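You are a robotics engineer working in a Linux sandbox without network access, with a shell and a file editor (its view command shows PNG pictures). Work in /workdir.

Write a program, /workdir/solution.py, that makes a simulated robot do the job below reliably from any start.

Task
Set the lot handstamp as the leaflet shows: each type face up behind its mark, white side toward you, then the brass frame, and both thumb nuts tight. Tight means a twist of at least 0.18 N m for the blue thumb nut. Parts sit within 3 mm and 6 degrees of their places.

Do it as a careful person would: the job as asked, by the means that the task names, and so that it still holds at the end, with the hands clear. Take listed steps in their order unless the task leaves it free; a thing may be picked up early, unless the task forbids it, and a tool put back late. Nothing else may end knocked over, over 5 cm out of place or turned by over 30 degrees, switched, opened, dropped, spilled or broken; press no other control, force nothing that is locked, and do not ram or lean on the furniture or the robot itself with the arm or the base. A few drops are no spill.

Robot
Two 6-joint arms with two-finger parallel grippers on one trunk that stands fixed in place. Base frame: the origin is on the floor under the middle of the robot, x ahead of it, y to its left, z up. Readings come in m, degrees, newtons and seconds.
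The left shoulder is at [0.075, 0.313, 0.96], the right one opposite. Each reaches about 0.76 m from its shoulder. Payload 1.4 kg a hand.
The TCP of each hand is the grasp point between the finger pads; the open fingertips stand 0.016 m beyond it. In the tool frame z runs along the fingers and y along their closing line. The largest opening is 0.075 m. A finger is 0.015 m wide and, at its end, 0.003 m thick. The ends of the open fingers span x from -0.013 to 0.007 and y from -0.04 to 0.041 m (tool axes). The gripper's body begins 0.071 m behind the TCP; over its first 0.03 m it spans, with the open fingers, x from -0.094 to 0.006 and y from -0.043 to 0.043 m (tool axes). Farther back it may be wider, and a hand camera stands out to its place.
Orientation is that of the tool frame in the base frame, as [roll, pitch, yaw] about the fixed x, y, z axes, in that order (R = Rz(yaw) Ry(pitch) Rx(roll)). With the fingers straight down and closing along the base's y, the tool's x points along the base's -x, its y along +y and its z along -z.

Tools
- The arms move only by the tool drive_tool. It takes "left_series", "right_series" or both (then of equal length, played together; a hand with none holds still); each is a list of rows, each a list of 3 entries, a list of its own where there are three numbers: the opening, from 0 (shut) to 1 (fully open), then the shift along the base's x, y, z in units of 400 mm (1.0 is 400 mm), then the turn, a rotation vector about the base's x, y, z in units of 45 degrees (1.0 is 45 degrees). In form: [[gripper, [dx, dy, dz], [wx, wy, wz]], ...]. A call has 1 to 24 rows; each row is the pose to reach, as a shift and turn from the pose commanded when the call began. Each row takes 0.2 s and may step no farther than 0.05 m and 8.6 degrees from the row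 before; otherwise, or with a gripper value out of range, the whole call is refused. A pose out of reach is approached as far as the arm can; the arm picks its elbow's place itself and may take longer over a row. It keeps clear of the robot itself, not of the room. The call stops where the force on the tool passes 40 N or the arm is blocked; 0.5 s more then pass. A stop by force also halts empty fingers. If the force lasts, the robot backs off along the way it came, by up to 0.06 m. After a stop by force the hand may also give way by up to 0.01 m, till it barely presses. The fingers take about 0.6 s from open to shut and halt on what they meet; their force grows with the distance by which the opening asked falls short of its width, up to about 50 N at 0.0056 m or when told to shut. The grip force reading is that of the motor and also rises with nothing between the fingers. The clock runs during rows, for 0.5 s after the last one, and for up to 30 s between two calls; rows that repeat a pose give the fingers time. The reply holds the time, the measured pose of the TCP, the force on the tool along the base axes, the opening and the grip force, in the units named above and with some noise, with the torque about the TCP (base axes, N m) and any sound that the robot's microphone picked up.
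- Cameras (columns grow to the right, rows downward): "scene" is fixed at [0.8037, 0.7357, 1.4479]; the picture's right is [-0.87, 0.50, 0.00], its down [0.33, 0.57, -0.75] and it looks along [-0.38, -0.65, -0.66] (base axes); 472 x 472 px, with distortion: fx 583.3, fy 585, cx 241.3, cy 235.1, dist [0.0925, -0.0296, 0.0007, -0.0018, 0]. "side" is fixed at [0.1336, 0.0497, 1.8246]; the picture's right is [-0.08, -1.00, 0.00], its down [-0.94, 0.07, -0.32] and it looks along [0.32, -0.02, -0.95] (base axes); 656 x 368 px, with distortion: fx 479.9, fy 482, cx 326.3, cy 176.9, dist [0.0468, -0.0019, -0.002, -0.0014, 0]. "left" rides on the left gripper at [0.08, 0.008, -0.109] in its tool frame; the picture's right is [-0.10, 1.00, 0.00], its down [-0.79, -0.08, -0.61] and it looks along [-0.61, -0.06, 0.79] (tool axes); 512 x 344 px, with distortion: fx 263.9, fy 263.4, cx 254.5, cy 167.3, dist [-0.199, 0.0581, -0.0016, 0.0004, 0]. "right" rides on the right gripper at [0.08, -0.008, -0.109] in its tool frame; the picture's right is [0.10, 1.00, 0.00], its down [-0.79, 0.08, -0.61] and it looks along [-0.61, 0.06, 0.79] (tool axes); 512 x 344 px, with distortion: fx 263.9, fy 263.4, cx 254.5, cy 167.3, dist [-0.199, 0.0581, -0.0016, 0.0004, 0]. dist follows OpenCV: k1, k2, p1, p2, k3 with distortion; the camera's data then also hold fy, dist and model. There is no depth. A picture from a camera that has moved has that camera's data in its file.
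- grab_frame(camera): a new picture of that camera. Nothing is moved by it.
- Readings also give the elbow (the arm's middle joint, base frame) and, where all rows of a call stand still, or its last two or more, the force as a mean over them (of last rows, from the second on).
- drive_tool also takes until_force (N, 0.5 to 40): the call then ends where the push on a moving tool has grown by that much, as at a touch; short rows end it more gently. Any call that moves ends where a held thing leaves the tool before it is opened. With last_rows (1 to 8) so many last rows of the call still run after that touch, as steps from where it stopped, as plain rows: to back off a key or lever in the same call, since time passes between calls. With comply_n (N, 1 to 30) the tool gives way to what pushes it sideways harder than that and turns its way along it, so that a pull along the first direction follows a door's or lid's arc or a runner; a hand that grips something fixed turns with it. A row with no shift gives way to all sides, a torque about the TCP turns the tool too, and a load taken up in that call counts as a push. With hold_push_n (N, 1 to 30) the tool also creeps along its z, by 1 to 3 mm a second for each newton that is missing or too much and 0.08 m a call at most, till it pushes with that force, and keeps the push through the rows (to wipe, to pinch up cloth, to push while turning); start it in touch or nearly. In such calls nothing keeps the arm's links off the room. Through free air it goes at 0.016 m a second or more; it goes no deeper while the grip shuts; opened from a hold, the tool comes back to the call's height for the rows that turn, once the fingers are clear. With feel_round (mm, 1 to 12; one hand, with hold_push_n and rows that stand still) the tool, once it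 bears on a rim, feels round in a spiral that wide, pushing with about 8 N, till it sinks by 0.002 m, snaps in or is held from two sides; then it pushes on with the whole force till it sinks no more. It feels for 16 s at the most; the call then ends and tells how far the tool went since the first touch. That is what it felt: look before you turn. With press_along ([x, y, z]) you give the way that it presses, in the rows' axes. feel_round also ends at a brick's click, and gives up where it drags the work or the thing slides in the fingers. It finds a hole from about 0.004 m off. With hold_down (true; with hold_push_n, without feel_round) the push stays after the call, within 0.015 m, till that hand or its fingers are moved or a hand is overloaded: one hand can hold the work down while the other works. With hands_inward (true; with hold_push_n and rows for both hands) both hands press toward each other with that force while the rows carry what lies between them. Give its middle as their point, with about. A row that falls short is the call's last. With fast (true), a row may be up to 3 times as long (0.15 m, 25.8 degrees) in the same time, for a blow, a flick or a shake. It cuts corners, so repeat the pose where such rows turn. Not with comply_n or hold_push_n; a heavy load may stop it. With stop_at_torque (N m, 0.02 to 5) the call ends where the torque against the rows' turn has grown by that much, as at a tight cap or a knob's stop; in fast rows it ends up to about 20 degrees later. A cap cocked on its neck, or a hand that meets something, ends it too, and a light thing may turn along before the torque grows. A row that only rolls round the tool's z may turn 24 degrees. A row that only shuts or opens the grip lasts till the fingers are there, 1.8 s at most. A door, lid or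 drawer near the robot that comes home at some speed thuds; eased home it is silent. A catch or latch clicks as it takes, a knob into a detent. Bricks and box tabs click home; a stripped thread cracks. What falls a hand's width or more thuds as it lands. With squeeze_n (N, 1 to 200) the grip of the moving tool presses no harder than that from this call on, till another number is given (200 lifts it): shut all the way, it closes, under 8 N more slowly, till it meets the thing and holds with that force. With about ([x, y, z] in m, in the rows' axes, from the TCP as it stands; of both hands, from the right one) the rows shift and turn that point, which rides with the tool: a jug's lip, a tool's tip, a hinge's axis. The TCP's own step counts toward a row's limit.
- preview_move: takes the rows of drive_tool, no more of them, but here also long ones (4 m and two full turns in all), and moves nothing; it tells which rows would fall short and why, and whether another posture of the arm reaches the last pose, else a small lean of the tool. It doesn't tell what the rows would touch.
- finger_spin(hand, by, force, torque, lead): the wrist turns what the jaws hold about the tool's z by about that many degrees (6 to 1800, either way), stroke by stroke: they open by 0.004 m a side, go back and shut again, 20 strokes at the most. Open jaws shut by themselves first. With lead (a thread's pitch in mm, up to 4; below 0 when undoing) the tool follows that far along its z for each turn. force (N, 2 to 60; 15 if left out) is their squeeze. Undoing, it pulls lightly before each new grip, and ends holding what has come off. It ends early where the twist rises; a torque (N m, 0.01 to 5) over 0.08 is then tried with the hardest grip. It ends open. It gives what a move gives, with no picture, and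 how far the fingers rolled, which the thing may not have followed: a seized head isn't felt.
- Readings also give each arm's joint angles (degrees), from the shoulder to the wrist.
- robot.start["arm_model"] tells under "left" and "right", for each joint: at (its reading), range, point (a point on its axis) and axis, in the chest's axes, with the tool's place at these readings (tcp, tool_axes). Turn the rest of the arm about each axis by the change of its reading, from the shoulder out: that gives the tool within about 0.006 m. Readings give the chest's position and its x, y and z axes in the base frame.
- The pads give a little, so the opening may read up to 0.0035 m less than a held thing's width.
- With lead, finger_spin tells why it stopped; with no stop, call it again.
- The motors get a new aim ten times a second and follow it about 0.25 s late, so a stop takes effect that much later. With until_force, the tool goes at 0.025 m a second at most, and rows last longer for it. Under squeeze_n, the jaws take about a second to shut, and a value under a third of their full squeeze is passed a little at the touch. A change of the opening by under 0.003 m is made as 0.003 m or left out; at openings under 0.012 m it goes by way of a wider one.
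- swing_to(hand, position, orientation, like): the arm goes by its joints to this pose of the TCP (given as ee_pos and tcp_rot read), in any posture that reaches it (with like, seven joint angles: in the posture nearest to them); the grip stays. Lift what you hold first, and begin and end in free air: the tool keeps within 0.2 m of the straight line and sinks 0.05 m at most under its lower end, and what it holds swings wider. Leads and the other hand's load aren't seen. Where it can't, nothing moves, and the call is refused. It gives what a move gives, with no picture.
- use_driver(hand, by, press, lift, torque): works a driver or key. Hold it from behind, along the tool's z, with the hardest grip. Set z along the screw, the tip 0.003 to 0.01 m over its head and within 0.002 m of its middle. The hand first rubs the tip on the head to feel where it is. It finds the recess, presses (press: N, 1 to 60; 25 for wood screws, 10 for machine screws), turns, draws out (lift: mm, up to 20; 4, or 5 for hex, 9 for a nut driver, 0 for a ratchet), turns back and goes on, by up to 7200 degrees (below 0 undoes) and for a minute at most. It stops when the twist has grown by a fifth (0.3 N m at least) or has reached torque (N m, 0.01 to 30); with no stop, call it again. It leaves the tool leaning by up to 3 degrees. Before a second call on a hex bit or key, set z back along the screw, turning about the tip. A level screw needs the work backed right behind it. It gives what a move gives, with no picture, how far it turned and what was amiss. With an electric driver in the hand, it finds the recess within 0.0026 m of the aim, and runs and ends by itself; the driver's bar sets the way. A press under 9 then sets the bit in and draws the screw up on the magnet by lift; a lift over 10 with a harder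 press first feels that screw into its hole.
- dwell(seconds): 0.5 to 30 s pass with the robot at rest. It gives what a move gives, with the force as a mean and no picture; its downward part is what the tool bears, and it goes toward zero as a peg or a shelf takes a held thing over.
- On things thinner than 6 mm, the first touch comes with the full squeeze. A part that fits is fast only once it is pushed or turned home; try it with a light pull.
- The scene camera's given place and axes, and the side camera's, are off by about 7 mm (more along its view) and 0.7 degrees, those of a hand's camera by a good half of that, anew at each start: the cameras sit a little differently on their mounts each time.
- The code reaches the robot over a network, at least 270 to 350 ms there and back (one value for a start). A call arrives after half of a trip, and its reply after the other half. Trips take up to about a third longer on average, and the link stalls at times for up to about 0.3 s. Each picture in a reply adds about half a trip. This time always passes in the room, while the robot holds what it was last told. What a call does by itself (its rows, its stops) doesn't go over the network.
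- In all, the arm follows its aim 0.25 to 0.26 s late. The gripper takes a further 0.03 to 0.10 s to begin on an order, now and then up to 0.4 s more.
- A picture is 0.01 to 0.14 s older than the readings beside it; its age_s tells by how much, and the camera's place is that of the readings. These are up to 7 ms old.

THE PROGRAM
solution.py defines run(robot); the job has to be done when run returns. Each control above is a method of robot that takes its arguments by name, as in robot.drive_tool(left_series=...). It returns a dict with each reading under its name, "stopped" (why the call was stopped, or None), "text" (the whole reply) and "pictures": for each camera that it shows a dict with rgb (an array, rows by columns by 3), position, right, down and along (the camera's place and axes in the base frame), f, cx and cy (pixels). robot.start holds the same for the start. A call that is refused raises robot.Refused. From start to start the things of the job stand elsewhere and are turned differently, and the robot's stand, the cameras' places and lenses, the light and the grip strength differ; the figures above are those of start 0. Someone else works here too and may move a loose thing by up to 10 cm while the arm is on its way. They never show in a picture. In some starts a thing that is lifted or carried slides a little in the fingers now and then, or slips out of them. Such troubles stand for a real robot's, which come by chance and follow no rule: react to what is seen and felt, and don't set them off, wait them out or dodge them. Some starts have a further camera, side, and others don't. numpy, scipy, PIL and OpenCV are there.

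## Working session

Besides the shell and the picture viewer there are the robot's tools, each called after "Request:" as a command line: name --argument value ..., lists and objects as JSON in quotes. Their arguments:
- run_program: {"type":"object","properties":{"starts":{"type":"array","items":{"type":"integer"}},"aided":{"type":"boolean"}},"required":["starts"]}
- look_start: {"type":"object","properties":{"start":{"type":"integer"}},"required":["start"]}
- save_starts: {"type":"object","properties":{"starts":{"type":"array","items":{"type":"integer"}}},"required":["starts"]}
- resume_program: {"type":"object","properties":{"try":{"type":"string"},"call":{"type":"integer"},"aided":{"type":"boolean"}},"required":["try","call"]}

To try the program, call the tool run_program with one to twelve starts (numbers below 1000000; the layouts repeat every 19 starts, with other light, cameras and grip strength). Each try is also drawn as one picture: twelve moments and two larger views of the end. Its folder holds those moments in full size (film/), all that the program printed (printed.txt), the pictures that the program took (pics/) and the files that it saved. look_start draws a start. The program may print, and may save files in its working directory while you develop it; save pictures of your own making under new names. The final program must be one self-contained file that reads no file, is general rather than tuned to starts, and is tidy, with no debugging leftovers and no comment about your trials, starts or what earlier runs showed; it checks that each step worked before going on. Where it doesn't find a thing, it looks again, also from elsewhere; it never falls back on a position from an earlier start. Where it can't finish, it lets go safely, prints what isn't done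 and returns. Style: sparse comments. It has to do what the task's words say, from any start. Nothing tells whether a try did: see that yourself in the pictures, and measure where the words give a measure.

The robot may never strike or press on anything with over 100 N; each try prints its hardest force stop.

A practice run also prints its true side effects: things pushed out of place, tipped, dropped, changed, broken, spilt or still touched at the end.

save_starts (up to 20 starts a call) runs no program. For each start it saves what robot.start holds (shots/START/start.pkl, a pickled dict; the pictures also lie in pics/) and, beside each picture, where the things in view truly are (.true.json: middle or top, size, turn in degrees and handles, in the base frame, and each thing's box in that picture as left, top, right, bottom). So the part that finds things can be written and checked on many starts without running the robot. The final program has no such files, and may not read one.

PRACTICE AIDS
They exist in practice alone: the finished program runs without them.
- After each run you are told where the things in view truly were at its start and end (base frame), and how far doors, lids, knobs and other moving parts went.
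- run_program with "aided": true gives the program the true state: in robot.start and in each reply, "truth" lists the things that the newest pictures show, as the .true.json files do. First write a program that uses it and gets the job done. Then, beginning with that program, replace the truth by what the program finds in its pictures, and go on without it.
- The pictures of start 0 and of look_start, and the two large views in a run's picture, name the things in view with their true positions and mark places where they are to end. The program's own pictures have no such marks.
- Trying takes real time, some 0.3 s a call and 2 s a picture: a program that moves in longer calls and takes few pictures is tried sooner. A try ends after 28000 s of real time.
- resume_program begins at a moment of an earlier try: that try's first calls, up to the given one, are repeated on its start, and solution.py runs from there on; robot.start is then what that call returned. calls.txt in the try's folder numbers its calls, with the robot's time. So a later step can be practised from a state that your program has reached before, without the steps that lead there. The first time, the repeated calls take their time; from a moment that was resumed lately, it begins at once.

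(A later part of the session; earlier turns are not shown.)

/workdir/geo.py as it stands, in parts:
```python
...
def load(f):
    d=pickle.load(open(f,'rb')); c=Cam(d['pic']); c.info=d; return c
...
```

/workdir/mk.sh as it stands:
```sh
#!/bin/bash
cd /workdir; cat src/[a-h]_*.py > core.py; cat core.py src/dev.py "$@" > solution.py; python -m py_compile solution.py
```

```bash
cd /workdir; cat src/d_arm.py src/e_plan.py
```

```text
# -------------------------------------------------------------------- arms

JOINTS = [0, 1, 3, 4, 5, 6]
PLAY = np.array([0.45, 1.55, 1.1, 0.9, 0.7, 0.7]) * DEG
BACKLASH = 0.14 * DEG
STIFFNESS = np.array([80, 80, 80, 10, 10, 10]) * 1000.0
TREMBLE = PLAY * (1, 1, -1, 1, 1, 1)
DOWN = np.diag([-1.0, 1.0, -1.0])
FULL_OPENING = 75.0


class Arm:
    """One arm with its camera. Its joint offsets and its place are learnt from what it sees."""

    def __init__(self, robot, side):
        self.robot, self.side = robot, side
        self.mirror = 1 if side == 'left' else -1
        model = robot.start['arm_model'][side]
        chest = np.array(robot.start['chest position'])
        self.zero = np.radians(model['at'])[JOINTS]
        self.limits = np.radians(model['range'])[JOINTS].T
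        self.pivots = (np.array(model['point'])[JOINTS] + chest) * 1000
        self.axes = unit(np.array(model['axis'])[JOINTS])
        self.zero_pose = pose((np.array(model['tcp']) + chest) * 1000,
                              Rotation.from_matrix(np.transpose(model['tool_axes'])).as_matrix())
        self.base = pose()
        self.offsets, self.slack = np.zeros(6), np.zeros(6)
        self.doubt = np.zeros((18, 18))
        self.doubt[:6, :6] = spread(30, (0.4, 0.4, 2))
        self.doubt[6:, 6:] = np.diag(np.r_[np.array([1, 1, 1, 2, 2, 3]) * DEG, np.full(6, BACKLASH)] ** 2)
        self.reading, self.held, self.grip = self.zero, None, None
        self.read(robot.start)
        self.aim, self.sag, self.burden = self.reading.copy(), np.zeros(6), 0
        self.asked = self.opening
        picture = robot.start['pictures'][side]
        camera = pose(np.array(picture['position']) * 1000, Rotation.from_matrix(
            np.transpose([picture[k] for k in ('right', 'down', 'along')])).as_matrix())
        self.mount = inv(self.forward(self.reading)[0]) @ camera

    def forward(self, q):
        """Tool poses in the base frame and their Jacobians."""
        shape = q.shape[:-1]
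        R, t, pivots, axes = np.broadcast_to(np.eye(3), shape + (3, 3)), np.zeros(shape + (3,)), [], []
        for i, (pivot, axis) in enumerate(zip(self.pivots, self.axes)):
            pivots.append(R @ pivot + t)
            axes.append(R @ axis)
            K, angle = skew(axis), (q[..., i] - self.zero[i])[..., None, None]
            R = R @ (np.eye(3) + np.sin(angle) * K + (1 - np.cos(angle)) * (K @ K))
            t = pivots[-1] - R @ pivot
        T = np.zeros(shape + (4, 4))
        T[..., :3, :3], T[..., :3, 3], T[..., 3, 3] = R, t, 1
        T = T @ self.zero_pose
        pivots, axes = np.stack(pivots, -2), np.stack(axes, -2)
        J = np.concatenate([np.cross(axes, T[..., None, :3, 3] - pivots), axes], -1)
        return T, np.swapaxes(J, -1, -2), pivots

    def inverse(self, goals, q):
        """Joint angles for tool poses in the base frame, and how far they miss."""
        q = np.broadcast_to(q, goals.shape[:-2] + (6,)).copy()
        scale = np.array([1, 1, 1, 200, 200, 200])
        for _ in range(30):
            T, J, _ = self.forward(q)
            miss, J = gap(goals, T) * scale, J * scale[:, None]
            if np.abs(miss).max() < 0.01:
                break
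            Jt = np.swapaxes(J, -1, -2)
            step = solve(Jt @ J + 20 * np.eye(6), Jt @ miss[..., None])[..., 0]
            q = np.clip(q + step / np.maximum(np.abs(step).max(-1, keepdims=True) / 0.5, 1), *self.limits)
        return q, norm(miss, axis=-1)

    def joints_for(self, goals):
        """True joint angles for tool poses in the work frame, and the room left to the arm's limits in mm."""
        goals = inv(self.base) @ goals
        q = np.tile(np.array([0, 30, 95, 45, 90, 0]) * DEG, goals.shape[:-2] + (1,))
        out = carried(goals, np.array([[-44.0, 0, -166]]))[..., 0, :] - self.pivots[0]
        heading = np.arctan2(out[..., 1], out[..., 0])
        facing = np.arctan2(-goals[..., 1, 0], -goals[..., 0, 0])
        q[..., 0] = -self.mirror * heading
        q[..., 5] = np.clip(self.mirror * ((facing - heading + np.pi) % (2 * np.pi) - np.pi), -2, 2)
        q, miss = self.inverse(goals, q)
        pivots = self.forward(q)[2]
        links = norm(np.diff(pivots[..., 1:4, :], axis=-2), axis=-1).sum(-1)
        stretch = links - norm(pivots[..., 3, :] - pivots[..., 1, :], axis=-1)
        to_limit = np.minimum(q - self.offsets - self.limits[0], self.limits[1] - q + self.offsets).min(-1)
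        return q, np.where(miss < 0.5, np.minimum(stretch, 3 * to_limit / DEG), -miss)

    def tools_at(self, q):
        return self.base @ self.forward(q)[0]

    @property
    def joints(self):
        return self.reading + self.offsets + self.slack

    @property
    def tool(self):
        return self.tools_at(self.joints)

    def read(self, reply):
        self.reply = reply
        T = pose(np.array(reply[self.side + '_ee_pos']) * 1000,
                 Rotation.from_euler('xyz', reply[self.side + '_tcp_rot'], degrees=True).as_matrix())
        reading = self.inverse(T, np.radians(reply[self.side + '_joint angles'])[JOINTS])[0]
        moved, self.reading = np.abs(reading - self.reading), reading
        self.opening = reply[self.side + '_opening'] * 1000
        kept = np.r_[np.ones(12), np.exp(-moved / (0.5 * DEG))]
        self.slack *= kept[12:]
        self.doubt = self.doubt * np.outer(kept, kept) + np.diag(
            np.r_[np.zeros(6), 3e-6 * moved.mean() + 1e-5 * moved, (1 - kept[12:] ** 2) * BACKLASH ** 2])
        self.carry()
        return reply

    def carry(self):
        if self.held:
            self.held.T = self.tool @ self.grip

    def sensitivity(self):
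        """How the camera's pose changes with what is learnt."""
        T, J, _ = self.forward(self.joints)
        tool = self.base @ T
        camera = tool @ self.mount
        J = lever(camera[:3, 3] - tool[:3, 3]) @ np.kron(np.eye(2), self.base[:3, :3]) @ J
        return np.hstack([lever(camera[:3, 3]), J, J])

    def camera_doubt(self):
        H = self.sensitivity()
        return H @ self.doubt @ H.T + spread(0.15, 0.05)

    def learn(self, camera, doubt):
        H, before = self.sensitivity(), self.camera_doubt()
        gain = self.doubt @ H.T @ inv(before)
        for _ in range(2):
            step = gain @ gap(camera, self.tool @ self.mount)
            self.base = pose(step[:3], turn(step[3:6])) @ self.base
            self.offsets, self.slack = self.offsets + step[6:12], self.slack + step[12:]
        self.doubt = self.doubt - gain @ (before - doubt) @ gain.T

    def picture(self):
        view = View(self.robot.grab_frame(camera=self.side)['pictures'][self.side], self.tool @ self.mount)
        view.hide_hand(self.tool, self.opening)
        return view

    def send(self, aims, openings, **options):
        """Drives through these joint aims; stops early where the robot does."""
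        openings = np.broadcast_to(openings, len(aims))
        for first in range(0, len(aims), 24):
            steps = gap(self.forward(aims[first:first + 24])[0], self.forward(self.aim)[0])
            rows = [[float(np.clip(o / FULL_OPENING, 0, 1)), (s[:3] / 400).tolist(), (s[3:] / DEG / 45).tolist()]
                    for s, o in zip(steps, openings[first:])]
            self.read(self.robot.drive_tool(**{self.side + '_series': rows}, **options))
            self.aim, self.asked = aims[first:first + 24][-1], openings[first:first + 24][-1]
            if self.reply['stopped']:
                self.aim = self.reading + self.bias(self.reading)
                return False
        return True

    def follow(self, path, opening=None, touching=False, **options):
        """Follows true joint angles, leading each joint by the lag of its friction."""
        path = path - self.offsets - self.slack
        lead = np.clip(self.aim - self.reading - self.bias(self.reading), -PLAY / 2, PLAY / 2)
        aims, last = [], self.reading
        for q in path:
            share = np.clip(np.abs(q - last) / (0.15 * DEG), 0, 1)
            lead = lead + share * (np.sign(q - last) * PLAY / 2 - lead)
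            aims.append(q + lead)
            last = q
        aims = self.in_rows(np.array(aims) + self.bias(path))
        done = self.send(aims, self.asked if opening is None else opening, **options)
        if done and not touching:
            self.sag += 0.6 * np.sign(path[-1] - self.reading) * np.clip(np.abs(path[-1] - self.reading) - 0.3 * DEG, 0, 2 * DEG)
        return done

    def bias(self, q, force=(0, 0, 0)):
        """How far the aims must lie beyond these joint angles to bear the load and push with a force."""
        force = (np.asarray(force, float) + Z * self.burden) @ self.base[:3, :3]
        return self.sag + (force[..., None, :] @ self.forward(q)[1][..., :3, :])[..., 0, :] / STIFFNESS

    def unload(self):
        """Leaves the weight of the held thing to what it rests on."""
        aim = self.aim - self.bias(self.reading)
        self.burden = 0
        self.send(np.linspace(self.aim, aim + self.sag, 5)[1:], self.asked)

    def tremble(self, tools, forces=(0, 0, 0), strength=1.0, fade=8):
        """Goes through tool poses, one to a row, with a tremor that frees the joints of their friction."""
        forces = np.broadcast_to(forces, (len(tools), 3))
        rows = np.minimum(np.arange(len(tools) + fade + 1), len(tools) - 1)
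        q = self.inverse(inv(self.base) @ np.array(tools), self.joints)[0]
        aims = (q - self.offsets - self.slack + self.bias(q, forces))[rows]
        sizes = np.r_[np.full(len(tools), strength), np.linspace(strength, 0.55, fade), 0]
        return self.send(aims + (sizes * (-1) ** np.arange(len(rows)))[:, None] * TREMBLE, self.asked)

    def poise(self, goal, within=0.6, tries=4):
        """Brings the tool to rest at a pose in free air, as closely as the readings can tell."""
        for _ in range(tries):
            self.tremble([goal] * 2, strength=1.3)
            miss = gap(goal, self.tool)
            self.sag += 0.6 * (self.inverse(inv(self.base) @ goal, self.joints)[0] - self.joints)
            if norm(miss[:3] * (1, 1, 0.5)) < within:
                break
        return miss

    def in_rows(self, aims):
        rows = [self.aim]
        for aim in aims:
            fine = self.forward(np.linspace(rows[-1], aim, 9))[0]
            steps = gap(fine[1:], fine[:-1])
            n = 8 * max(norm(steps[:, :3], axis=1).max() / 45, norm(steps[:, 3:], axis=1).max() / (8 * DEG))
            rows += list(np.linspace(rows[-1], aim, int(n) + 2)[1:])
        return np.array(rows[1:])

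    def line(self, start, goal, pace, ease=True):
        """True joint angles along a straight move, about `pace` mm to a row."""
        step = gap(goal, start)
        n = int(max(norm(step[:3]), 250 * norm(step[3:])) / pace) + 1 + ease
        shares = np.arange(1, n + 1) / n
        if ease:
            shares = np.sin(shares * np.pi / 2)
        return self.inverse(inv(self.base) @ np.array([nudged(start, step * s) for s in shares]), self.joints)[0]

    def paced(self, knots, pace=32):
        """True joint angles along a way through some knots, slow at both ends."""
        fine = np.vstack([np.linspace(a, b, 12, endpoint=False) for a, b in zip(knots, knots[1:])] + [knots[-1:]])
        tools = self.forward(fine)[0]
        steps = gap(tools[1:], tools[:-1])
        way = np.r_[0, np.cumsum(np.maximum(norm(steps[:, :3], axis=1), 250 * norm(steps[:, 3:], axis=1)) + 1e-6)]
        ends = np.minimum([0.3 * pace, 0.15 * pace, 0.7 * pace], way[-1] * np.array([0.25, 0.1, 0.3]))
        middle = way[-1] - ends[0] - ends[2]
        stops = np.r_[ends[0] + np.linspace(0, middle, int(middle / pace) + 2), way[-1] - ends[1], way[-1]]
        return np.transpose([np.interp(stops, way, joint) for joint in fine.T])

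    def slide(self, goal, pace=20, **options):
        return self.follow(self.line(self.tool, goal, pace), **options)

    def set_opening(self, opening, rows=2, **options):
        return self.send(np.tile(self.aim, (rows, 1)), opening, **options)


# ---------------------------------------------------------------- planning

def grip_pose(tip, yaw, tilt, lean=0):
    """The tool with the middle of its fingertips at `tip`, tilted about its closing line."""
    R = turn(Y * -lean * DEG) @ turn(Z * yaw * DEG) @ turn(Y * -tilt * DEG) @ DOWN
    return pose(np.asarray(tip, float) - 16 * R[:, 2], R)


def nut_grip(yaw, tilt):
    return grip_pose(turn(Z * yaw * DEG) @ (4 * np.tan(tilt * DEG) - 3, 0, 3 + 0.06 * abs(tilt)), yaw, tilt)


class Grip:
    """A way to hold a thing: the tool in its frame, also as it is set down, its width and a cost."""

    def __init__(self, tool, width, cost, seats=True, down=None):
        self.tool, self.width, self.cost, self.seats = tool, width, cost, seats
        self.down = tool if down is None else down
        self.opening = width + (10 if width > 30 else 14)


@functools.cache
def grips_for(kind):
    grips = []
    if kind == 'type':
        for yaw in (0, 90, 180, -90):
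            along, width = turn(Z * yaw * DEG) @ X, 16 if yaw % 180 else TYPE_WIDTH
            for tilt, off in itertools.product(range(-50, 51, 10), (-4, -2, 0, 2, 4)):
                tip = along * (off + 6 * np.tan(tilt * DEG)) + Z * (20.5 + 0.04 * abs(tilt))
                grips.append(Grip(grip_pose(tip, yaw, tilt), width, (tilt / 22) ** 2 + (off / 4) ** 2, width == 16))
            # A type that lies is held askew and rights itself the last bit as it is set down.
            for tilt, side in itertools.product(range(45, 136, 5), (-1, 1)):
                tool = grip_pose(side * 0.5 * along + 21 * Z, yaw, side * tilt)
                tipped = pose(2.2 * Z, turn(np.cross(Z, along) * side * 13 * DEG))
                grips.append(Grip(tool, width, 9, False, tipped @ tool))
    elif kind == 'nut':
        for yaw, tilt in itertools.product(range(0, 360, 30), range(-40, 41, 10)):
            grips.append(Grip(nut_grip(yaw, tilt), 26, (tilt / 22) ** 2))
    else:
        # Far away the frame is only reached with the hand leaning across it.
        for yaw, tilt, lean in itertools.product((90, -90), range(-30, 31, 10), (0, 7, 10, 13, 16, 18, 20)):
            low = 2.5 + 0.05 * abs(tilt)
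            tool = grip_pose(Z * (low - 0.22 * lean), yaw, tilt, lean)
            grips.append(Grip(tool, 40, (tilt / 22) ** 2 + lean / 3, lean == 0, grip_pose(Z * low, yaw, tilt)))
    return grips


def clearance(obstacles, tools, opening, load=None):
    """Least distance between the obstacles and the hand, with what it carries, at each tool pose."""
    centres, radii = hand_balls(round(opening))
    if load is not None:
        centres, radii = np.vstack([centres, load]), np.r_[radii, np.zeros(len(load))]
    least = []
    for T in tools:
        near = obstacles.around(T[:3, 3], 60 if load is None else 60 + np.ptp(load, axis=0).max() / 2)
        least.append((near.distance(carried(T, centres)) - radii).min())
    return np.array(least)


def outline_points(body):
    """Points along the edges of a body, in its own frame."""
    ends = carried(body.solid.T, body.solid.half[:, None] * CORNERS)[:, BOX_EDGES].reshape(-1, 2, 3)
    points = np.vstack([np.linspace(a, b, int(norm(b - a) / 10) + 2) for a, b in ends])
    return points[np.unique(np.round(points / 4), axis=0, return_index=True)[1]]


def reach_costs(arm, tools):
    """How near the arm's limits each tool pose lies; infinite where it can't be come down to."""
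    cost = np.full(tools.shape[:-2], np.inf)
    downward = tools[..., 2, 2] < -0.6
    room = arm.joints_for(np.array([tools[downward], shifted(tools[downward], Z * 45)]))[1].min(0)
    cost[downward] = np.where(room > 6, (np.maximum(24 - room, 0) / 9) ** 2, np.inf)
    return cost


def room_cost(obstacles, tool, openings, spare):
    """How tightly the hand fits at a tool pose with these openings; infinite where it doesn't."""
    free = np.array([clearance(obstacles, [tool], opening)[0] for opening in openings])
    return np.inf if free.min() < 0.2 * spare else 4 * np.mean(np.maximum(1 - free / spare / 1.5, 0) ** 2)
```

```bash
cd /workdir; cat src/f_job.py
```

```text
# --------------------------------------------------------------------- job

RELAY_COST = 6
NUT_OPENING, THREAD, TIGHT = 42, 1.0, 0.4
WEIGHTS = {'type': 0, 'nut': 0, 'frame': 4.4}


class Trouble(Exception):
    """A step did not work and has to be begun anew."""


class Job:
    def __init__(self, robot):
        self.robot = robot
        self.rng = np.random.default_rng(0)
        self.arms = [Arm(robot, side) for side in ('left', 'right')]
        self.board, self.block = make_board(), make_block()
        self.bodies = [self.board, self.block, make_leaflet()]
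        self.active = None

    # Seeing

    def look(self, arm):
        """Takes a picture and updates the arm's calibration and the things in view."""
        view = self.view = arm.picture()
        expected, doubt = view.T, arm.camera_doubt()
        resting = Edges(view, self.bodies, 5, [body for body in self.bodies if body.holder is None])
        self.found = {}
        if len(resting) < 30:
            return self.found
        best = align(view, resting, expected, doubt, (8, 5, 3, 2)), view.T
        for k in range(60):
            if best[0] > 0.7 - 0.004 * k:
                break
            view.T = nudged(expected, self.rng.multivariate_normal(np.zeros(6), doubt * (1 + k / 10)))
            best = max(best, (align(view, resting, expected, doubt, (12, 8, 5, 3, 2)), view.T), key=lambda b: b[0])
        self.share, view.T = best
        if self.share < 0.4:
            return self.found
        if arm.held:
            tool = view.T @ inv(arm.mount)
            arm.held.T = tool @ arm.grip
            A = lever(arm.held.T[:3, 3] - carried(tool, 10 * Z[None])[0]) @ np.kron(np.eye(2), tool[:3, :3])
            arm.held.doubt = A @ spread((0.4, 0.3, 0.25), (0.4, 0.7, 0.4)) @ A.T
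        self.edges = Edges(view, self.bodies)
        camera_doubt, found = adjust(view, self.edges, expected, doubt, (5, 4, 3, 3, 2, 2))
        arm.learn(view.T, camera_doubt)
        for body, (T, body_doubt, count, share) in found.items():
            self.found[body] = count, share
            if count < 12 or share < 0.45 or body is self.board:
                continue
            if body.holder:
                arm.grip = arm.mount @ inv(view.T) @ T
            else:
                body.T, body.doubt = T, (body_doubt + body.doubt) / 2
        arm.carry()
        return self.found

    # Moving

    def obstacles(self, *without):
        return Boxes([b for body in self.bodies if body.holder is None and body not in without
                      for b in body.solid.placed(body.T)])

    def travel(self, arm, goal, opening=None):
        """Goes to a tool pose by the shortest of a few ways that keeps clear of everything."""
        obstacles, start = self.obstacles(), arm.tool
        load = carried(arm.grip, outline_points(arm.held)) if arm.held else None
        width = max(arm.opening, opening or 0)
        if arm.joints_for(goal)[1] < 2 or clearance(obstacles, [goal], width, load)[0] < 0:
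            raise Trouble('a pose is out of the %s hand\'s reach' % arm.side)
        best = None
        for level, back in itertools.product((0, 110, 150), (0, 40, 80, 130)):
            ends = [shifted(T, (-0.25 * rise, 0, rise)) for T in (start, goal) for rise in [max(level - T[2, 3], 0)]]
            vias = ends + [shifted(T, (-max(back + min(T[0, 3], 0), 0), 0, 0)) for T in ends]
            q, room = arm.joints_for(np.array([vias[0], vias[2], vias[3], vias[1], goal]))
            knots = np.vstack([arm.joints, q[(room > 3) | (np.arange(5) == 4)]])
            path = arm.paced(knots)
            tools = arm.tools_at(path)
            free = clearance(obstacles, tools, width, load)
            needed = np.minimum.reduce([np.full(len(path), 14.0)] + [
                clearance(obstacles, [T], width, load)[0] - 1.5 + 0.2 * norm(tools[:, :3, 3] - T[:3, 3], axis=1)
                for T in (start, goal)])
            margin = (free - needed).min()
            if best is None or margin > best[0]:
                best = margin, path
            if margin >= 0:
                break
        if best[0] < -6:
            raise Trouble('no free way for the %s hand' % arm.side)
        if not arm.follow(best[1], opening):
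            raise Trouble('the %s hand was stopped: %s' % (arm.side, arm.reply['stopped']))

    def settle(self, arm, goal, within, tries=3):
        """Repeats small moves till the readings put the tool at the goal."""
        for _ in range(tries):
            arm.slide(goal)
            if np.all(np.abs(gap(goal, arm.tool)[:3]) < within):
                return True
        return False

    def park(self, arm):
        goal = arm.base @ pose((230, 480 * arm.mirror, 950), DOWN)
        if norm(gap(goal, arm.tool)[:3]) > 40:
            self.travel(arm, goal)

    def use(self, arm):
        if self.active is not arm:
            self.park(self.arms[1 - self.arms.index(arm)])
            self.active = arm

    # Planning

    def options(self, body, T, seating, most=10):
        """The cheapest ways to take a thing from a pose or to seat it there: (cost, arm, grip)."""
        grips = [g for g in grips_for(body.kind) if g.seats or not seating]
        obstacles, options = self.obstacles(body), []
        tools = T @ np.array([g.tool for g in grips])
        for arm in self.arms:
            costs, ways = reach_costs(arm, tools) + [g.cost for g in grips], []
            for k in np.argsort(costs):
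                if np.isinf(costs[k]) or len(ways) >= most and costs[k] > sorted(w[0] for w in ways)[most - 1]:
                    break
                ways.append((costs[k] + self.room_cost(obstacles, tools[k], grips[k], seating), arm, grips[k]))
            options += sorted((w for w in ways if np.isfinite(w[0])), key=lambda w: w[0])[:most]
        return options

    @staticmethod
    def room_cost(obstacles, tool, grip, seating=False):
        if seating:
            return room_cost(obstacles, tool, [grip.width - 1], 2)
        return room_cost(obstacles, tool, [grip.width, grip.opening], 2.5)

    def spots(self, body):
        """Free places where a thing can be set down, to be taken anew."""
        if body.kind == 'frame':
            spots = [yawed((x, y, TABLE), a) for x in (-125, -110) for y in range(-200, 201, 40) for a in (-10, 0, 10)]
        else:
            spots = [yawed((x, y, z), a) for x, z in ((-112, TABLE), (-56, 0)) for y in range(-120, 121, 40)
                     for a in range(0, 360 if body.kind == 'type' else 30, 30)]
        obstacles, outline = self.obstacles(body), outline_points(body)
        outline = outline[outline[:, 2] < 2] + 12 * Z
        return np.array([T for T in spots if obstacles.distance(carried(T, outline)).min() > 9])

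    def plan(self, body, goal):
        """The cost and the first move of the best way to a goal: arm, grip, and a spot if it goes by one."""
        obstacles = self.obstacles(body)
        takes, seats = self.options(body, body.T, False), self.options(body, goal, True, 40)
        best = np.inf, None, None, None
        for cost, arm, grip in seats:
            if cost < min(best[0], 12):
                tool = body.T @ grip.tool
                cost += reach_costs(arm, tool[None])[0] + self.room_cost(obstacles, tool, grip)
                best = min(best, (cost, arm, grip, None), key=lambda b: b[0])
        seats = sorted(seats, key=lambda w: w[0])[:10]
        if not seats or not takes or best[0] < RELAY_COST + seats[0][0]:
            return best
        spots = self.spots(body)
        there = np.array([cost + reach_costs(arm, spots @ grip.down) for cost, arm, grip in takes])
        back = np.array([cost + reach_costs(arm, spots @ grip.tool) for cost, arm, grip in seats])
        totals = RELAY_COST + there[:, None] + back + np.abs(spots[:, 1, 3]) / 200 + (spots[:, 2, 3] < 0) / 2
        room = functools.cache(lambda grip, spot, down: self.room_cost(
            obstacles, spots[spot] @ (grip.down if down else grip.tool), grip))
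        for i, k, spot in zip(*np.unravel_index(np.argsort(totals, None)[:3000], totals.shape)):
            if totals[i, k, spot] >= best[0] - 1:
                break
            cost = totals[i, k, spot] + room(takes[i][2], spot, True) + room(seats[k][2], spot, False)
            best = min(best, (cost, *takes[i][1:], spots[spot]), key=lambda b: b[0])
        return best

    # Handling

    def pick(self, arm, body, grip):
        self.use(arm)
        self.travel(arm, shifted(body.T @ grip.tool, Z * 45), grip.opening)
        self.look(arm)
        self.settle(arm, shifted(body.T @ grip.tool, Z * 21), 2, 2)
        self.look(arm)
        self.settle(arm, body.T @ grip.tool, 1.2)
        planned = inv(grip.tool)
        step = gap(inv(arm.tool) @ body.T, planned) * (1, 0, 1, 0, 1, 0)
        arm.set_opening(0, squeeze_n={'type': 20, 'nut': 25, 'frame': 200}[body.kind])
        if abs(arm.opening - grip.width) > 3.5:
            arm.set_opening(grip.opening)
            raise Trouble('missed the ' + body.name)
        arm.held, body.holder, arm.grip = body, arm, nudged(planned, step)
        self.look(arm)
        arm.burden = WEIGHTS[body.kind]
        arm.slide(shifted(arm.tool, Z * 45))
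        self.look(arm)

    def put(self, arm, grip, spot):
        body = arm.held
        tool = spot @ grip.down
        self.travel(arm, shifted(tool, Z * 35))
        self.look(arm)
        lowest = np.vstack([carried(arm.grip, outline_points(body)), finger_points(arm.opening, [17], 5)])
        tool = shifted(tool, Z * (spot[2, 3] - carried(tool, lowest)[:, 2].min()))
        arm.slide(shifted(tool, Z * 5))
        arm.slide(shifted(tool, -Z), 3, touching=True)
        self.release(arm, 14)
        body.T = nudged(spot, gap(body.T, spot) * (1, 1, 0, 0, 0, 1))
        body.doubt = spread((2, 2, 0.3), (0.5, 0.5, 3))
        arm.slide(shifted(arm.tool, Z * 45))
        self.look(arm)

    def release(self, arm, extra=9):
        body = arm.held
        if arm.burden:
            arm.unload()
        arm.set_opening(arm.opening + extra)
        arm.held = body.holder = None
        body.doubt = spread((1, 1, 1), (1.5, 1.5, 2))

    def work(self, arm, poses, pace):
        """Takes the held thing through some poses that may lie beyond what it touches."""
        tools = [arm.tool] + [T @ inv(arm.grip) for T in poses]
        paces = np.broadcast_to(pace, len(poses))
        return arm.follow(np.vstack([arm.line(a, b, p, False) for a, b, p in zip(tools, tools[1:], paces)]),
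                          touching=True)

    def seat_type(self, arm, goal, side, last):
        """Sets the held type down along its neighbour, which stands toward -side."""
        body, place = arm.held, inv(self.block.T) @ goal

        def at(x, y, z, tip=4):
            return self.block.T @ place @ pose((x, side * y, z), turn(Y * tip * DEG))

        def off():
            return (inv(at(0, 0, 0, 0)) @ body.T)[:3, 3] * (1, side, 1)

        self.travel(arm, at(-2, 5, 44) @ inv(arm.grip))
        self.look(arm)
        for attempt in range(5):
            self.settle(arm, at(-2, 4, 17) @ inv(arm.grip), 1.5, 2)
            self.look(arm)
            press = 2 + attempt
            self.work(arm, [at(-2.5, -0.5 - attempt, 14), at(-2.5, -0.5 - attempt, 6), at(6 + attempt, -0.5 - attempt, 5),
                            at(2, -1, -press)], (3, 3, 2, 3))
            print('   in', off(), self.fz(arm))
            if off()[2] < 6.5:
                self.work(arm, [at(1, -1, -press, 0), at(0, -5, -press - 1, 0)], (4, 2))
                self.look(arm)
                if abs(off()[2]) < 2.5 and abs(off()[1]) < 2.5:
                    break
        else:
            raise Trouble('the %s would not go into the slot' % body.name)
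        if last:
            self.work(arm, [at(0, 8, -2, 0)], 2)
        self.release(arm)
        body.T = at(0, np.clip(off()[1], 0, 3 if last else 1), 0, 0)
        body.doubt = spread((0.2, 0.7, 0.1), 0.4)
        body.seated = True
        arm.slide(shifted(arm.tool, Z * 40))
        self.look(arm)

    def fetch(self, body, goal):
        """Gets a thing into a hand that can seat it at its goal."""
        for _ in range(4):
            cost, arm, grip, spot = self.plan(body, goal)
            if arm is None:
                break
            print(body.name, arm.side, '%.1f' % cost, sp(grip.tool @ inv(pose(axes=DOWN))), spot is not None and sp(spot))
            self.pick(arm, body, grip)
            if spot is None:
                return arm
            self.put(arm, grip, spot)
        raise Trouble('no way to take the ' + body.name)

    def ease_down(self, arm, goal, ledges):
        """Works the held thing down to its goal on the block, past the ledges that it may land on."""
        def at(x, y, z):
            return self.block.T @ goal @ pose((x, y, z)) @ inv(arm.grip)

        def off():
            return (inv(self.block.T @ goal) @ arm.held.T)[:3, 3]

        def passes(top, below):
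            arm.tremble([at(0, 0, z) for z in np.linspace(off()[2], top - 2, int(abs(off()[2] - top)) + 2)],
                        strength=0.8, fade=4)
            print('    down', s6(gap(arm.held.T, self.block.T @ goal)))
            centre, rows = np.zeros(2), np.arange(18)
            for radius in (0, 1.3, 2.2, 3, 1.7):
                if off()[2] < below:
                    break
                angles = rows * 0.5 + self.rng.uniform(0, 2 * np.pi)
                ring = centre + (radius * np.interp(rows, (0, 3, 15, 17), (0, 1, 1, 0)) * [np.cos(angles), np.sin(angles)]).T
                push = np.minimum(rows / 3, 1) * (2 + 0.3 * arm.burden)
                arm.tremble([at(*xy, top - 2) for xy in ring], -push[:, None] * Z, 0.8, 5)
                centre = np.clip(centre - 0.6 * off()[:2], -3, 3)
                print('    ring', radius, s6(gap(arm.held.T, self.block.T @ goal)), self.fz(arm))
            return off()[2] < below

        hover = ledges[0][0] + 7
        self.travel(arm, at(0, 0, hover + 16))
        self.look(arm)
        for _ in range(6):
            for _ in range(2):
                arm.poise(at(0, 0, hover), tries=2)
                self.look(arm)
            if all(passes(*ledge) for ledge in ledges):
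                self.look(arm)
                if off()[2] < ledges[-1][1] + 1:
                    return
            arm.tremble([at(0, 0, z) for z in np.linspace(off()[2], hover + 2, 12)], strength=0.7, fade=4)
        raise Trouble('the %s would not go on' % arm.held.name)

    def seat_frame(self, arm):
        goal = pose(Z * BLOCK_TOP)
        self.ease_down(arm, goal, [(24.5, 21), (18, 14.5), (0, 2.5)])
        self.release(arm, 10)
        self.frame.T, self.frame.doubt = self.block.T @ goal, spread((0.7, 0.7, 1), (0.5, 0.5, 0.4))
        self.block.doubt = spread((1, 1, 0.05), (0.02, 0.02, 0.4))
        arm.slide(shifted(arm.tool, Z * 45))
        self.look(arm)

    def strokes_for(self, centre):
        """The arm, tilt and yaws of the longest stroke that can be made round a stud."""
        obstacles, yaws, best = self.obstacles(*self.nuts), np.arange(-180, 181, 10), (0, None, None, None)
        for arm, tilt in itertools.product(self.arms, (0, 10, 20, 30, 40, -10, -20, -30)):
            tools = pose(centre) @ np.array([nut_grip(yaw, tilt) for yaw in yaws])
            good = reach_costs(arm, tools) < 2.5
            good[good] = clearance(obstacles, tools[good], NUT_OPENING) > 2
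            runs = [list(run) for ok, run in itertools.groupby(yaws, dict(zip(yaws, good)).get) if ok]
            for run in runs:
                run = run[max(len(run) - 18, 0) // 2:][:18]
                merit = run[-1] - run[0] - abs(tilt) / 2 + 15 * (arm is self.active)
                best = max(best, (merit, arm, tilt, run[::-1]), key=lambda b: b[0])
        if best[1] is None or len(best[3]) < 3:
            raise Trouble('no room to turn a nut')
        return best[1:]

    def screw(self, nut, stud):
        """Runs a started nut down with light strokes and then tightens it."""
        def seat():
            return carried(self.block.T, np.array([[0, stud, BLOCK_TOP + FRAME_THICK]]))[0]

        def at(yaw):
            return pose(np.r_[seat()[:2], nut.T[2, 3]]) @ nut_grip(yaw, tilt)

        def sweep(first, last):
            return arm.joints_for(np.array([at(yaw) for yaw in np.linspace(first, last, abs(last - first) // 7 + 2)]))[0]

        def twist():
            return arm.reply[arm.side + '_wrist_torque'][2]

        def gauge():
            nut.doubt = spread((0.5, 0.5, 0.7), 0.2)
            self.look(arm)
            return nut.T[2, 3] - seat()[2]

        arm, tilt, yaws = self.strokes_for(seat())
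        first, last = yaws[0], yaws[-1]
        print('strokes', arm.side, tilt, first, last)
        self.use(arm)
        self.travel(arm, shifted(at(first), Z * 30), NUT_OPENING)
        gauge()
        self.settle(arm, at(first), 1.2)
        idle, height = [], gauge()
        for stroke in range(1, int(9 * 360 / (first - last))):
            arm.set_opening(0, 1, squeeze_n=25)
            arm.follow(sweep(first, last), touching=True)
            snug = stroke * (first - last) > 4 * 360 and (twist() > np.median(idle) + 0.1 or arm.reply['stopped'])
            idle.append(twist())
            print('  ', s6(gap(arm.tool, at(last))), self.fz(arm))
            arm.set_opening(NUT_OPENING, 1)
            nut.T = shifted(nut.T, -Z * np.clip(nut.T[2, 3] - seat()[2], 0, (first - last) / 360 * THREAD))
            arm.follow(sweep(last, first))
            if snug or stroke % int(np.ceil(400 / (first - last))) == 0:
                before, height = height, gauge()
                print('gap %.2f' % height, s6(gap(nut.T, pose(seat()))), self.found.get(nut))
                if height < 1.8 and (snug or height > before - 0.4):
                    break
        for squeeze in (40, 40, 200, 200):
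            arm.set_opening(0, 1, squeeze_n=squeeze)
            felt = []
            for yaw in np.arange(first - 4, last, -4.0):
                arm.send(np.tile(arm.joints_for(at(yaw))[0] - arm.offsets - arm.slack + arm.sag, (2, 1)), 0)
                felt.append(twist() - np.median(idle))
                if felt[-1] > TIGHT:
                    break
            print('   felt', np.round(felt, 2).tolist())
            if LOOSEN and felt[-1] > TIGHT:
                f2 = []
                for yaw in np.arange(yaw + 2, yaw + 80, 2.0):
                    if yaw > first: break
                    arm.send(np.tile(arm.joints_for(at(yaw))[0] - arm.offsets - arm.slack + arm.sag, (2, 1)), 0); f2.append((twist(), round(arm.opening, 1)))
                print('   undo', f2)
            arm.follow(arm.joints[None], touching=True)
            arm.set_opening(NUT_OPENING, 1)
            if felt[-1] > TIGHT:
                break
            arm.follow(sweep(last, first))
        arm.slide(shifted(arm.tool, Z * 30))
        print('   end gap', gauge())

    def seat_nut(self, arm, stud):
        nut, goal = arm.held, pose((0, stud, STUD_TOP))
        self.ease_down(arm, goal, [(0, -2.6)])
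        self.release(arm, 16)
        nut.T, nut.doubt = shifted(self.block.T @ goal, Z * -3.8), spread((0.7, 0.7, 1), 0.3)
        arm.slide(shifted(arm.tool, Z * 30))
        self.look(arm)
```

```bash
cd /workdir; cat src/dev.py src/x6.py src/x7.py src/x8.py; cat tmp/b1.py tmp/fake.py tmp/org.py tmp/mm.py; ls runs shots | head -100
```

```text
# ---- development harness
import pickle, time, sys, traceback
np.set_printoptions(precision=1, suppress=True, linewidth=170)
NAMES = {'letter l': 'L', 'letter o': 'O', 'letter t': 'T', 'letter e': 'E', 'letter f': 'F', 'figure one': '1', 'figure two': '2', 'figure three': '3', 'figure four': '4', 'figure five': '5', 'figure seven': '7', 'figure nine': '9'}
def s6(g): return '[%.1f %.1f %.1f | %.1f %.1f %.1f]' % (*g[:3], *(g[3:] / DEG))
def sp(T): return s6(gap(T, pose()))
class Proxy:
    def __init__(s, r): s.r = r; s.n = 0; s.start = r.start; s.Refused = r.Refused; s.log = []
    def __getattr__(s, k):
        f = getattr(s.r, k)
        def g(**kw):
            s.n += 1; out = f(**kw); s.last = out
            s.log.append((k, kw, {a: b for a, b in out.items() if a != 'pictures'}))
            return out
        return g
def resume(robot, f):
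    class U(pickle.Unpickler):
        def find_class(s, m, n): return globals()[n] if n in globals() and isinstance(globals()[n], type) else super().find_class(m, n)
    j, Dev.n = U(open('/workdir/runs/' + f, 'rb')).load(); j.robot = robot
    for a in j.arms: a.robot = robot
    return j
LOG = []
_follow = Arm.follow
def follow(self, path, opening=None, touching=False, **o):
    r0, a0, s0 = self.reading, self.aim, self.sag.copy(); d = _follow(self, path, opening, touching, **o)
    LOG.append(dict(side=self.side, r0=r0, a0=a0, sag=s0, path=path - self.offsets - self.slack, aim=self.aim, r=self.reading, touching=touching, done=d, held=self.held and self.held.kind))
    return d
Arm.follow = follow
def run(robot):
    p = Proxy(robot)
    try: main(p)
    except Exception: traceback.print_exc(file=sys.stdout)
    pickle.dump((LOG, p.log), open('log.pkl', 'wb'))
class Dev(Job):
    n = 0
    quiet = False
    def look(self, arm, *a, **k):
        before = arm.tool; self.share = 0; self.edges = None
        pre = dict(marks=self.block.print_edges, bodies={b.name: (b.T.copy(), b.doubt.copy(), b.holder is not None) for b in self.bodies}, tool=before, doubt=arm.camera_doubt(), mount=arm.mount, opening=arm.opening, side=arm.side)
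        F = super().look(arm, *a, **k); v = self.view; Dev.n += 1
        im = cv2.resize((255 * (v.rgb[:, :, ::-1] / 255) ** .7).astype(np.uint8), None, fx=2, fy=2, interpolation=cv2.INTER_CUBIC)
        if self.edges is not None and len(self.edges):
            e = self.edges; o, w, p, r = e.measure(v, np.array([b.T for b in e.bodies]), 2)
            for u, ok in zip(v.project(p), abs(o) < 1): cv2.circle(im, tuple((((u + .5) * 2 - .5) * 16).astype(int)), 8, (0, 255, 0) if ok else (255, 0, 255), -1, cv2.LINE_AA, 4)
        cv2.imwrite('k%03d.jpg' % Dev.n, im[::-1, ::-1])
        pre.update(pic=dict(rgb=v.rgb, f=v.focal[0], fy=v.focal[1], cx=v.centre[0], cy=v.centre[1], dist=v.dist), T=v.T, after={b.name: b.T.copy() for b in self.bodies})
        pickle.dump(pre, open('k%03d.pkl' % Dev.n, 'wb'))
        if not self.quiet: print('  k%03d %s t%.0f %.2f' % (Dev.n, arm.side[0], arm.reply['clock'], self.share), s6(gap(arm.tool, before)), ' '.join('%s:%d/%d' % (b.name.split()[-1], 100 * f[1], f[0]) for b, f in F.items() if b.kind != 'fixed' and norm(b.T[:3, 3] - arm.tool[:3, 3]) < 90 or b is self.block), ('held ' + sp(arm.held.T)) if arm.held else '')
        return F
    def furnish(self, origin, extra=None):
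        P = {'L': (-45, 173), '2': (-45, 217), 'E': (-45, 261), '9': (-45, 305), 'F': (-45, -173), '1': (-45, -217), 'T': (-45, -261), 'O': (-45, -305), '4': (17, 173), '7': (17, 217), '3': (17, 261), '5': (17, 305)}
        self.types = {g: make_type(g, pose((*p, 0))) for g, p in P.items()}
        self.nuts = [make_nut('nut %d' % i, pose((*p, 0))) for i, p in enumerate(NUT_PLACES)]
        self.frame = make_frame(pose(FRAME_PLACE))
        self.bodies += list(self.types.values()) + self.nuts + [self.frame]
        for b in self.bodies:
            if extra and b.name in extra: b.T = extra[b.name]
        for a in self.arms:
            a.base = pose(-np.array(origin)); a.doubt[:3, :3] = np.eye(3) * 9
    def boot(self, origin, extra=None):
        self.furnish(origin, extra)
        for a in self.arms:
            self.use(a)
            shots = []
            for o in (30, 75):
                self.travel(a, grip_pose((-20, 220 * a.mirror, 110) if o > 50 else (-150, 170 * a.mirror, 110), 0, 12), o)
                shots.append((a.picture(), a.opening))
            sc, m = fit_mount(shots, a.mount, a.mirror, self.rng); print('mount', round(sc, 2), s6(gap(m, a.mount))); a.mount = m
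            self.look(a)
            self.travel(a, grip_pose((-70, 110 * a.mirror, 100), 45 * -a.mirror, 10)); self.look(a)
        self.travel(a, grip_pose((-5, -15, 85), 20, 20), 75); self.look(a); self.look(a)
        self.block.print_edges = learn_marks(self.view, self.block); print('marks', len(self.block.print_edges)); self.look(a)
    def ck(self, name):
        r = self.robot; self.robot = None
        for a in self.arms: a.robot = None
        pickle.dump((self, Dev.n), open(name + '.ck', 'wb')); self.robot = r
        for a in self.arms: a.robot = r
        print('checkpoint', name, 'call', r.n)
    def choose(self, b, goal, pen=0):
        G, W, C = grips_for(b)
        cost = np.array([C + self.pick_costs(a, b, b.T) + self.put_costs(a, b, goal) + pen for a in self.arms])
        ai, k = np.unravel_index(cost.argmin(), cost.shape); a = self.arms[ai]; print(b.name, a.side, k, cost.min(1), sp(G[k] @ inv(pose(axes=DOWN))))
        assert np.isfinite(cost.min())
        return a, k
    def fz(self, a): return 'F%s M%s o%.1f f%.0f %s' % (a.reply[a.side + '_contact_force'], a.reply[a.side + '_wrist_torque'], a.opening, a.reply[a.side + '_finger_force'], a.reply['stopped'] or '')
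import types as _t
_m = sys.modules['devmod'] = _t.ModuleType('devmod')
for _k, _v in list(globals().items()):
    if isinstance(_v, type) and _v.__module__ == __name__: _v.__module__ = 'devmod'; setattr(_m, _k, _v)
def tx(a): return [l for l in a.reply['text'].split('\n') if not any(k in l for k in ('_ee_pos', '_tcp_rot', 'contact_force', 'wrist_torque', '_opening', 'finger_force', 'joint angles', '_elbow', 'chest', 'clock', 'left_mean', 'joints allow'))]
def main(robot):
    j = resume(robot, '023_start10/snug.ck'); a = j.arms[1]; b = j.nuts[0]; goal = j.block.T @ pose((0, -STUD_Y, STUD_TOP)); j.quiet = True
    for x in j.arms: x.burden = 0
    tilt = 25
    at = lambda yaw: pose(b.T[:3, 3]) @ nut_grip(yaw, tilt)
    def step(y):
        a.send(np.tile(a.joints_for(at(y))[0] - a.offsets - a.slack + a.sag, (2, 1)), 0)
        return a.reply['right_wrist_torque'][2]
    y = 50
    for lim in (0.4, 0.25):
        a.set_opening(0, squeeze_n=200); f = []
        while y > -10:
            y -= 2.5; f.append((y, step(y), round(a.opening, 1)))
            if f[-1][1] > lim: break
        print('tight', f)
        a.follow(a.joints[None], touching=True); a.set_opening(42); a.poise(at(y)); a.robot.dwell(seconds=5)
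        a.set_opening(0, squeeze_n=200); f = []
        while y < 78:
            y += 2; f.append((y, step(y), round(a.opening, 1)))
        print('undo', f)
        a.follow(a.joints[None], touching=True); a.set_opening(42); a.poise(at(y))
CFG = {(428, 0): ({'nut 0': yawed((20, -176, 0), 29)}, -1), (528, 0): (None, 1)}
def main(robot):
    org = ORG
    j = Dev(robot); j.quiet = True; j.boot((*org, 722), CFG[org][0]); d = CFG[org][1]
    for i, g in enumerate(LINE[::d]):
        b = j.types[g]; goal = j.block.T @ pose((0, d * (-49.8 + i * PITCH), SLOT_FLOOR))
        a = j.fetch(b, goal); j.seat_type(a, goal, d); print(' left at', s6(gap(b.T, goal)), j.found.get(b))
    j.quiet = False
    for g in LINE: print(g, sp(inv(j.block.T) @ j.types[g].T))
    j.ck('types')
    b = j.frame; goal = j.block.T @ pose((0, 0, BLOCK_TOP)); a = j.fetch(b, goal)
    at = lambda x, y, z: shifted(goal, (x, y, z)) @ inv(a.grip)
    j.travel(a, at(0, 0, 50)); j.look(a)
    for k in range(2):
        print('poise', s6(a.poise(at(0, 0, 35)))); j.look(a); print('hover', s6(gap(b.T, goal)), j.fz(a), a.sag / DEG)
    j.ck('hover')
LOOSEN = True
def main(robot):
    j = resume(robot, '027_start10/on94.ck'); j.quiet = True
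    j.screw(j.nuts[0], STUD_Y)
    nut = j.nuts[1]; stud = -STUD_Y; a = j.fetch(nut, j.block.T @ pose((0, stud, STUD_TOP - 4))); j.seat_nut(a, stud)
exec(open('/workdir/tmp/fake.py').read())
import os
for n in sorted(int(d) for d in os.listdir('/workdir/shots')):
    st=Fake(n).start; out=[]; t=time.time()
    for c,p in st['pictures'].items():
        v=View(p,camera_pose(p)); k,T=find_board(v)
        out.append('%s %.1f %s'%(c,k,'' if T is None or k<4 else '[%d %d %d %.0f]'%(*(T[:3,3]-(*ORG[n%19],722)),np.degrees(np.arctan2(T[1,0],T[0,0])))))
    print(n,' | '.join(out),'%.1f'%(time.time()-t))
import sys,pickle,json,glob,time; sys.path.insert(0,'/workdir')
import numpy as np
exec(open('/workdir/core.py').read()+open('/workdir/src/dev.py').read())
ORG={0:(528,100),1:(528,-100),2:(428,-50),3:(528,100),4:(428,-50),5:(428,-100),6:(428,-100),7:(428,-100),8:(478,50),9:(428,-50),10:(428,0),11:(528,-100),12:(528,0),13:(528,50),14:(528,50),15:(478,0),16:(528,100),17:(478,50),18:(478,50)}
class Fake:
    Refused=Exception
    def __init__(s,n): s.start=pickle.load(open(f'/workdir/shots/{n}/start.pkl','rb'))
def job(n):
    j=Dev(Fake(n)); j.furnish((*ORG[n%19],722)); return j
ORG=(428,0)
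import sys,cv2,numpy as np
# mm.py out cols scale rot files...
out,cols,sc,rot=sys.argv[1],int(sys.argv[2]),float(sys.argv[3]),int(sys.argv[4])
ims=[]
for f in sys.argv[5:]:
    im=cv2.imread(f)
    if rot: im=im[::-1,::-1]
    im=cv2.resize(im,None,fx=sc,fy=sc,interpolation=cv2.INTER_CUBIC)
    cv2.putText(im,f.split('/')[-1],(5,18),0,0.55,(0,255,255),1)
    ims.append(im)
H=max(i.shape[0] for i in ims);W=max(i.shape[1] for i in ims)
rows=(len(ims)+cols-1)//cols
M=np.zeros((H*rows,W*cols,3),np.uint8)
for j,im in enumerate(ims): M[(j//cols)*H:(j//cols)*H+im.shape[0],(j%cols)*W:(j%cols)*W+im.shape[1]]=im
cv2.imwrite(out,M)
runs:
002_start1
003_start0
004_start0
005_start10
006_start10
007_start10
008_start10
009_start10
010_start10
011_start10
012_start10
013_start10
014_start10
015_start10
016_start10
017_start10
018_start10
019_start12
020_start12
021_start10
022_start10
023_start10
024_start10
025_start10
026_start10
027_start10
028_start10
029_start10

shots:
0
1
10
100
101
102
103
104
105
106
107
108
109
11
110
111
112
113
114
115
116
117
118
119
12
13
14
15
16
17
18
2
3
4
5
6
7
8
9
```

View /workdir/start0/pics/000_scene.png

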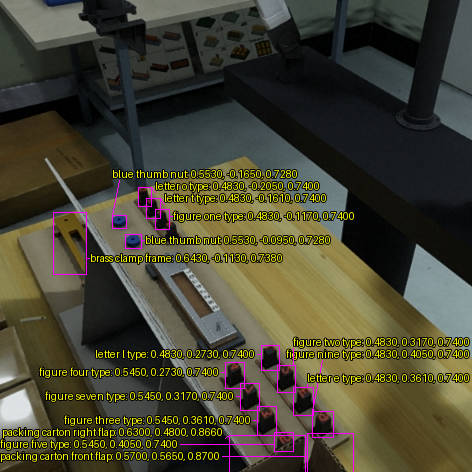

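View /workdir/start0/pics/000_side.png

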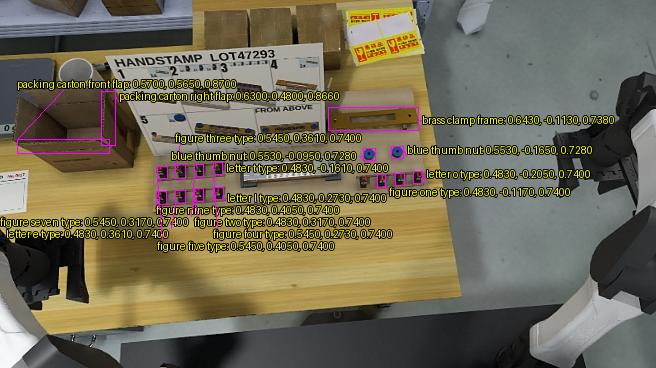

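```bash
cd /workdir; ./mk.sh src/x6.py; python tmp/b1.py | tail -20; python - <<'E'
import json,glob
d=json.load(open(glob.glob('/workdir/shots/100/**/*side*.true.json',recursive=True)[0] if glob.glob('/workdir/shots/100/**/*side*.true.json',recursive=True) else glob.glob('/workdir/shots/100/**/*scene*.true.json',recursive=True)[0]))
print(json.dumps(d)[:1500])
E
ls shots/100 shots/100/pics; cat runs/029_start10/calls.txt | head -5; ls runs/029_start10
```

```text
100 scene 11.0 [-10 4 6 -0] | right 11.0 [-21 2 -1 -0] | left 4.8 [-26 19 -8 -6] | side 11.0 [10 6 4 0] 0.1
101 scene 12.0 [-1 6 0 0] | right 12.0 [-11 2 -6 2] | left 4.8 [-38 -7 -9 -4] | side 12.0 [0 -6 5 -0] 0.1
102 scene 12.0 [17 10 -11 1] | right 12.0 [2 -16 -13 -3] | left 10.0 [-12 3 -1 -1] | side 9.0 [6 3 7 0] 0.1
103 scene 11.0 [-3 -13 15 -0] | right 2.4  | left 10.0 [6 -11 10 1] | side 8.0 [-20 45 24 0] 0.1
104 scene 12.0 [-7 15 20 1] | right 8.0 [46 -25 -26 -3] | left 4.2 [-4 -10 -3 1] | side 12.0 [1 0 3 0] 0.1
105 scene 12.0 [-6 -6 -3 -0] | right 9.0 [15 2 -14 -4] | left 12.0 [8 -7 8 4] | side 11.0 [6 4 -2 -0] 0.1
106 scene 12.0 [-2 -7 -13 0] | right 11.0 [57 -42 -5 -4] | left 3.6  | side 10.0 [1 10 4 0] 0.0
107 scene 12.0 [0 9 -8 -0] | right 2.4  | left 4.8 [-25 -17 0 0] | side 12.0 [-5 -12 6 0] 0.1
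108 scene 12.0 [0 -10 2 -1] | right 4.0 [206 -335 -52 12] | left 4.0 [-43 595 14 0] | side 12.0 [-4 -1 11 -0] 0.1
109 scene 11.0 [-3 7 -16 0] | right 4.0 [33 -10 -18 -2] | left 5.0 [29 21 -37 1] | side 12.0 [0 3 0 -0] 0.1
110 scene 12.0 [-19 -3 -23 -0] | right 9.0 [2 2 -2 -1] | left 9.0 [24 -22 6 3] | side 6.0 [-7 -7 -34 -0] 0.1
111 scene 10.0 [3 0 -14 -0] | right 5.0 [314 -900 -59 -4] | left 3.0  | side 11.0 [-3 4 1 -0] 0.1
112 scene 12.0 [-3 8 7 0] | right 11.0 [6 -3 0 -3] | left 7.0 [5 1 -27 -2] | side 12.0 [1 12 -9 1] 0.1
113 scene 12.0 [-3 5 -2 0] | right 4.0 [159 -745 37 2] | left 11.0 [-4 -11 5 0] | side 10.0 [5 -15 -9 -1] 0.1
114 scene 11.0 [35 -5 -17 -1] | right 2.4  | left 2.4  | side 12.0 [11 10 -9 0] 0.0
115 scene 12.0 [-6 0 21 0] | right 5.0 [96 -203 -51 26] | left 3.6  | side 12.0 [1 0 -7 0] 0.1
116 scene 12.0 [-3 -7 -18 -0] | right 9.0 [4 5 10 -2] | left 4.8 [-16 7 3 -2] | side 12.0 [0 1 0 1] 0.1
117 scene 12.0 [9 1 11 0] | right 3.0  | left 10.0 [-10 5 -3 -3] | side 12.0 [3 -14 10 -0] 0.1
118 scene 11.0 [0 -1 -28 -0] | right 5.0 [11 12 -64 1] | left 10.0 [5 10 -6 -0] | side 11.0 [-2 -8 6 -0] 0.1
119 scene 11.0 [3 -1 15 -0] | right 11.0 [-11 1 -13 1] | left 4.2 [-22 11 -22 -5] | side 11.0 [6 3 4 1] 0.1
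{"time_s": 0.0, "things": [{"name": "figure nine type", "centre": [0.383, 0.205, 0.74], "size": [0.014, 0.024, 0.036], "yaw": -90.0, "tilt": 0, "foot_top_z": [0.722, 0.758], "box": [218, 233, 230, 247]}, {"name": "figure two type", "centre": [0.383, 0.117, 0.74], "size": [0.014, 0.024, 0.036], "yaw": -90.0, "tilt": 0, "foot_top_z": [0.722, 0.758], "box": [253, 216, 263, 230]}, {"name": "letter l type", "centre": [0.383, 0.073, 0.74], "size": [0.014, 0.024, 0.036], "yaw": -90.0, "tilt": 0, "foot_top_z": [0.722, 0.757], "box": [270, 207, 279, 221]}, {"name": "figure three type", "centre": [0.445, 0.161, 0.74], "size": [0.014, 0.024, 0.036], "yaw": -90.0, "tilt": 0, "foot_top_z": [0.722, 0.758], "box": [225, 203, 236, 217]}, {"name": "figure seven type", "centre": [0.445, 0.117, 0.74], "size": [0.014, 0.024, 0.036], "yaw": -90.0, "tilt": 0, "foot_top_z": [0.722, 0.757], "box": [241, 195, 252, 208]}, {"name": "figure four type", "centre": [0.445, 0.058, 0.74], "size": [0.014, 0.024, 0.036], "yaw": 176.0, "tilt": 0, "foot_top_z": [0.722, 0.757], "box": [263, 184, 274, 197]}, {"name": "letter t type", "centre": [0.383, -0.361, 0.74], "size": [0.014, 0.024, 0.036], "yaw": -90.0, "tilt": 0, "foot_top_z": [0.722, 0.757], "box": [417, 131, 428, 145]}, {"name": "letter o type", "centre": [0.383, -0.405, 0.74], "size": [0.014, 0.024, 0.036], "yaw": -90.0, "tilt": 0, "foot_top_z": [0.722, 0.758], "box": [431, 123, 442, 137]}, {"name": "brass clamp frame", "centre": [0.543, -0.313, 0.738],
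shots/100:
pics
start.pkl

shots/100/pics:
000_left.json
000_left.png
000_left.true.json
000_right.json
000_right.png
000_right.true.json
000_scene.json
000_scene.png
000_scene.true.json
000_side.json
000_side.png
000_side.true.json
1 3.7 s drive_tool
2 6.0 s drive_tool
3 6.2 s grab_frame
4 8.6 s drive_tool
5 8.9 s grab_frame
calls.txt
film
film.png
log.pkl
printed.txt
solution.py
```

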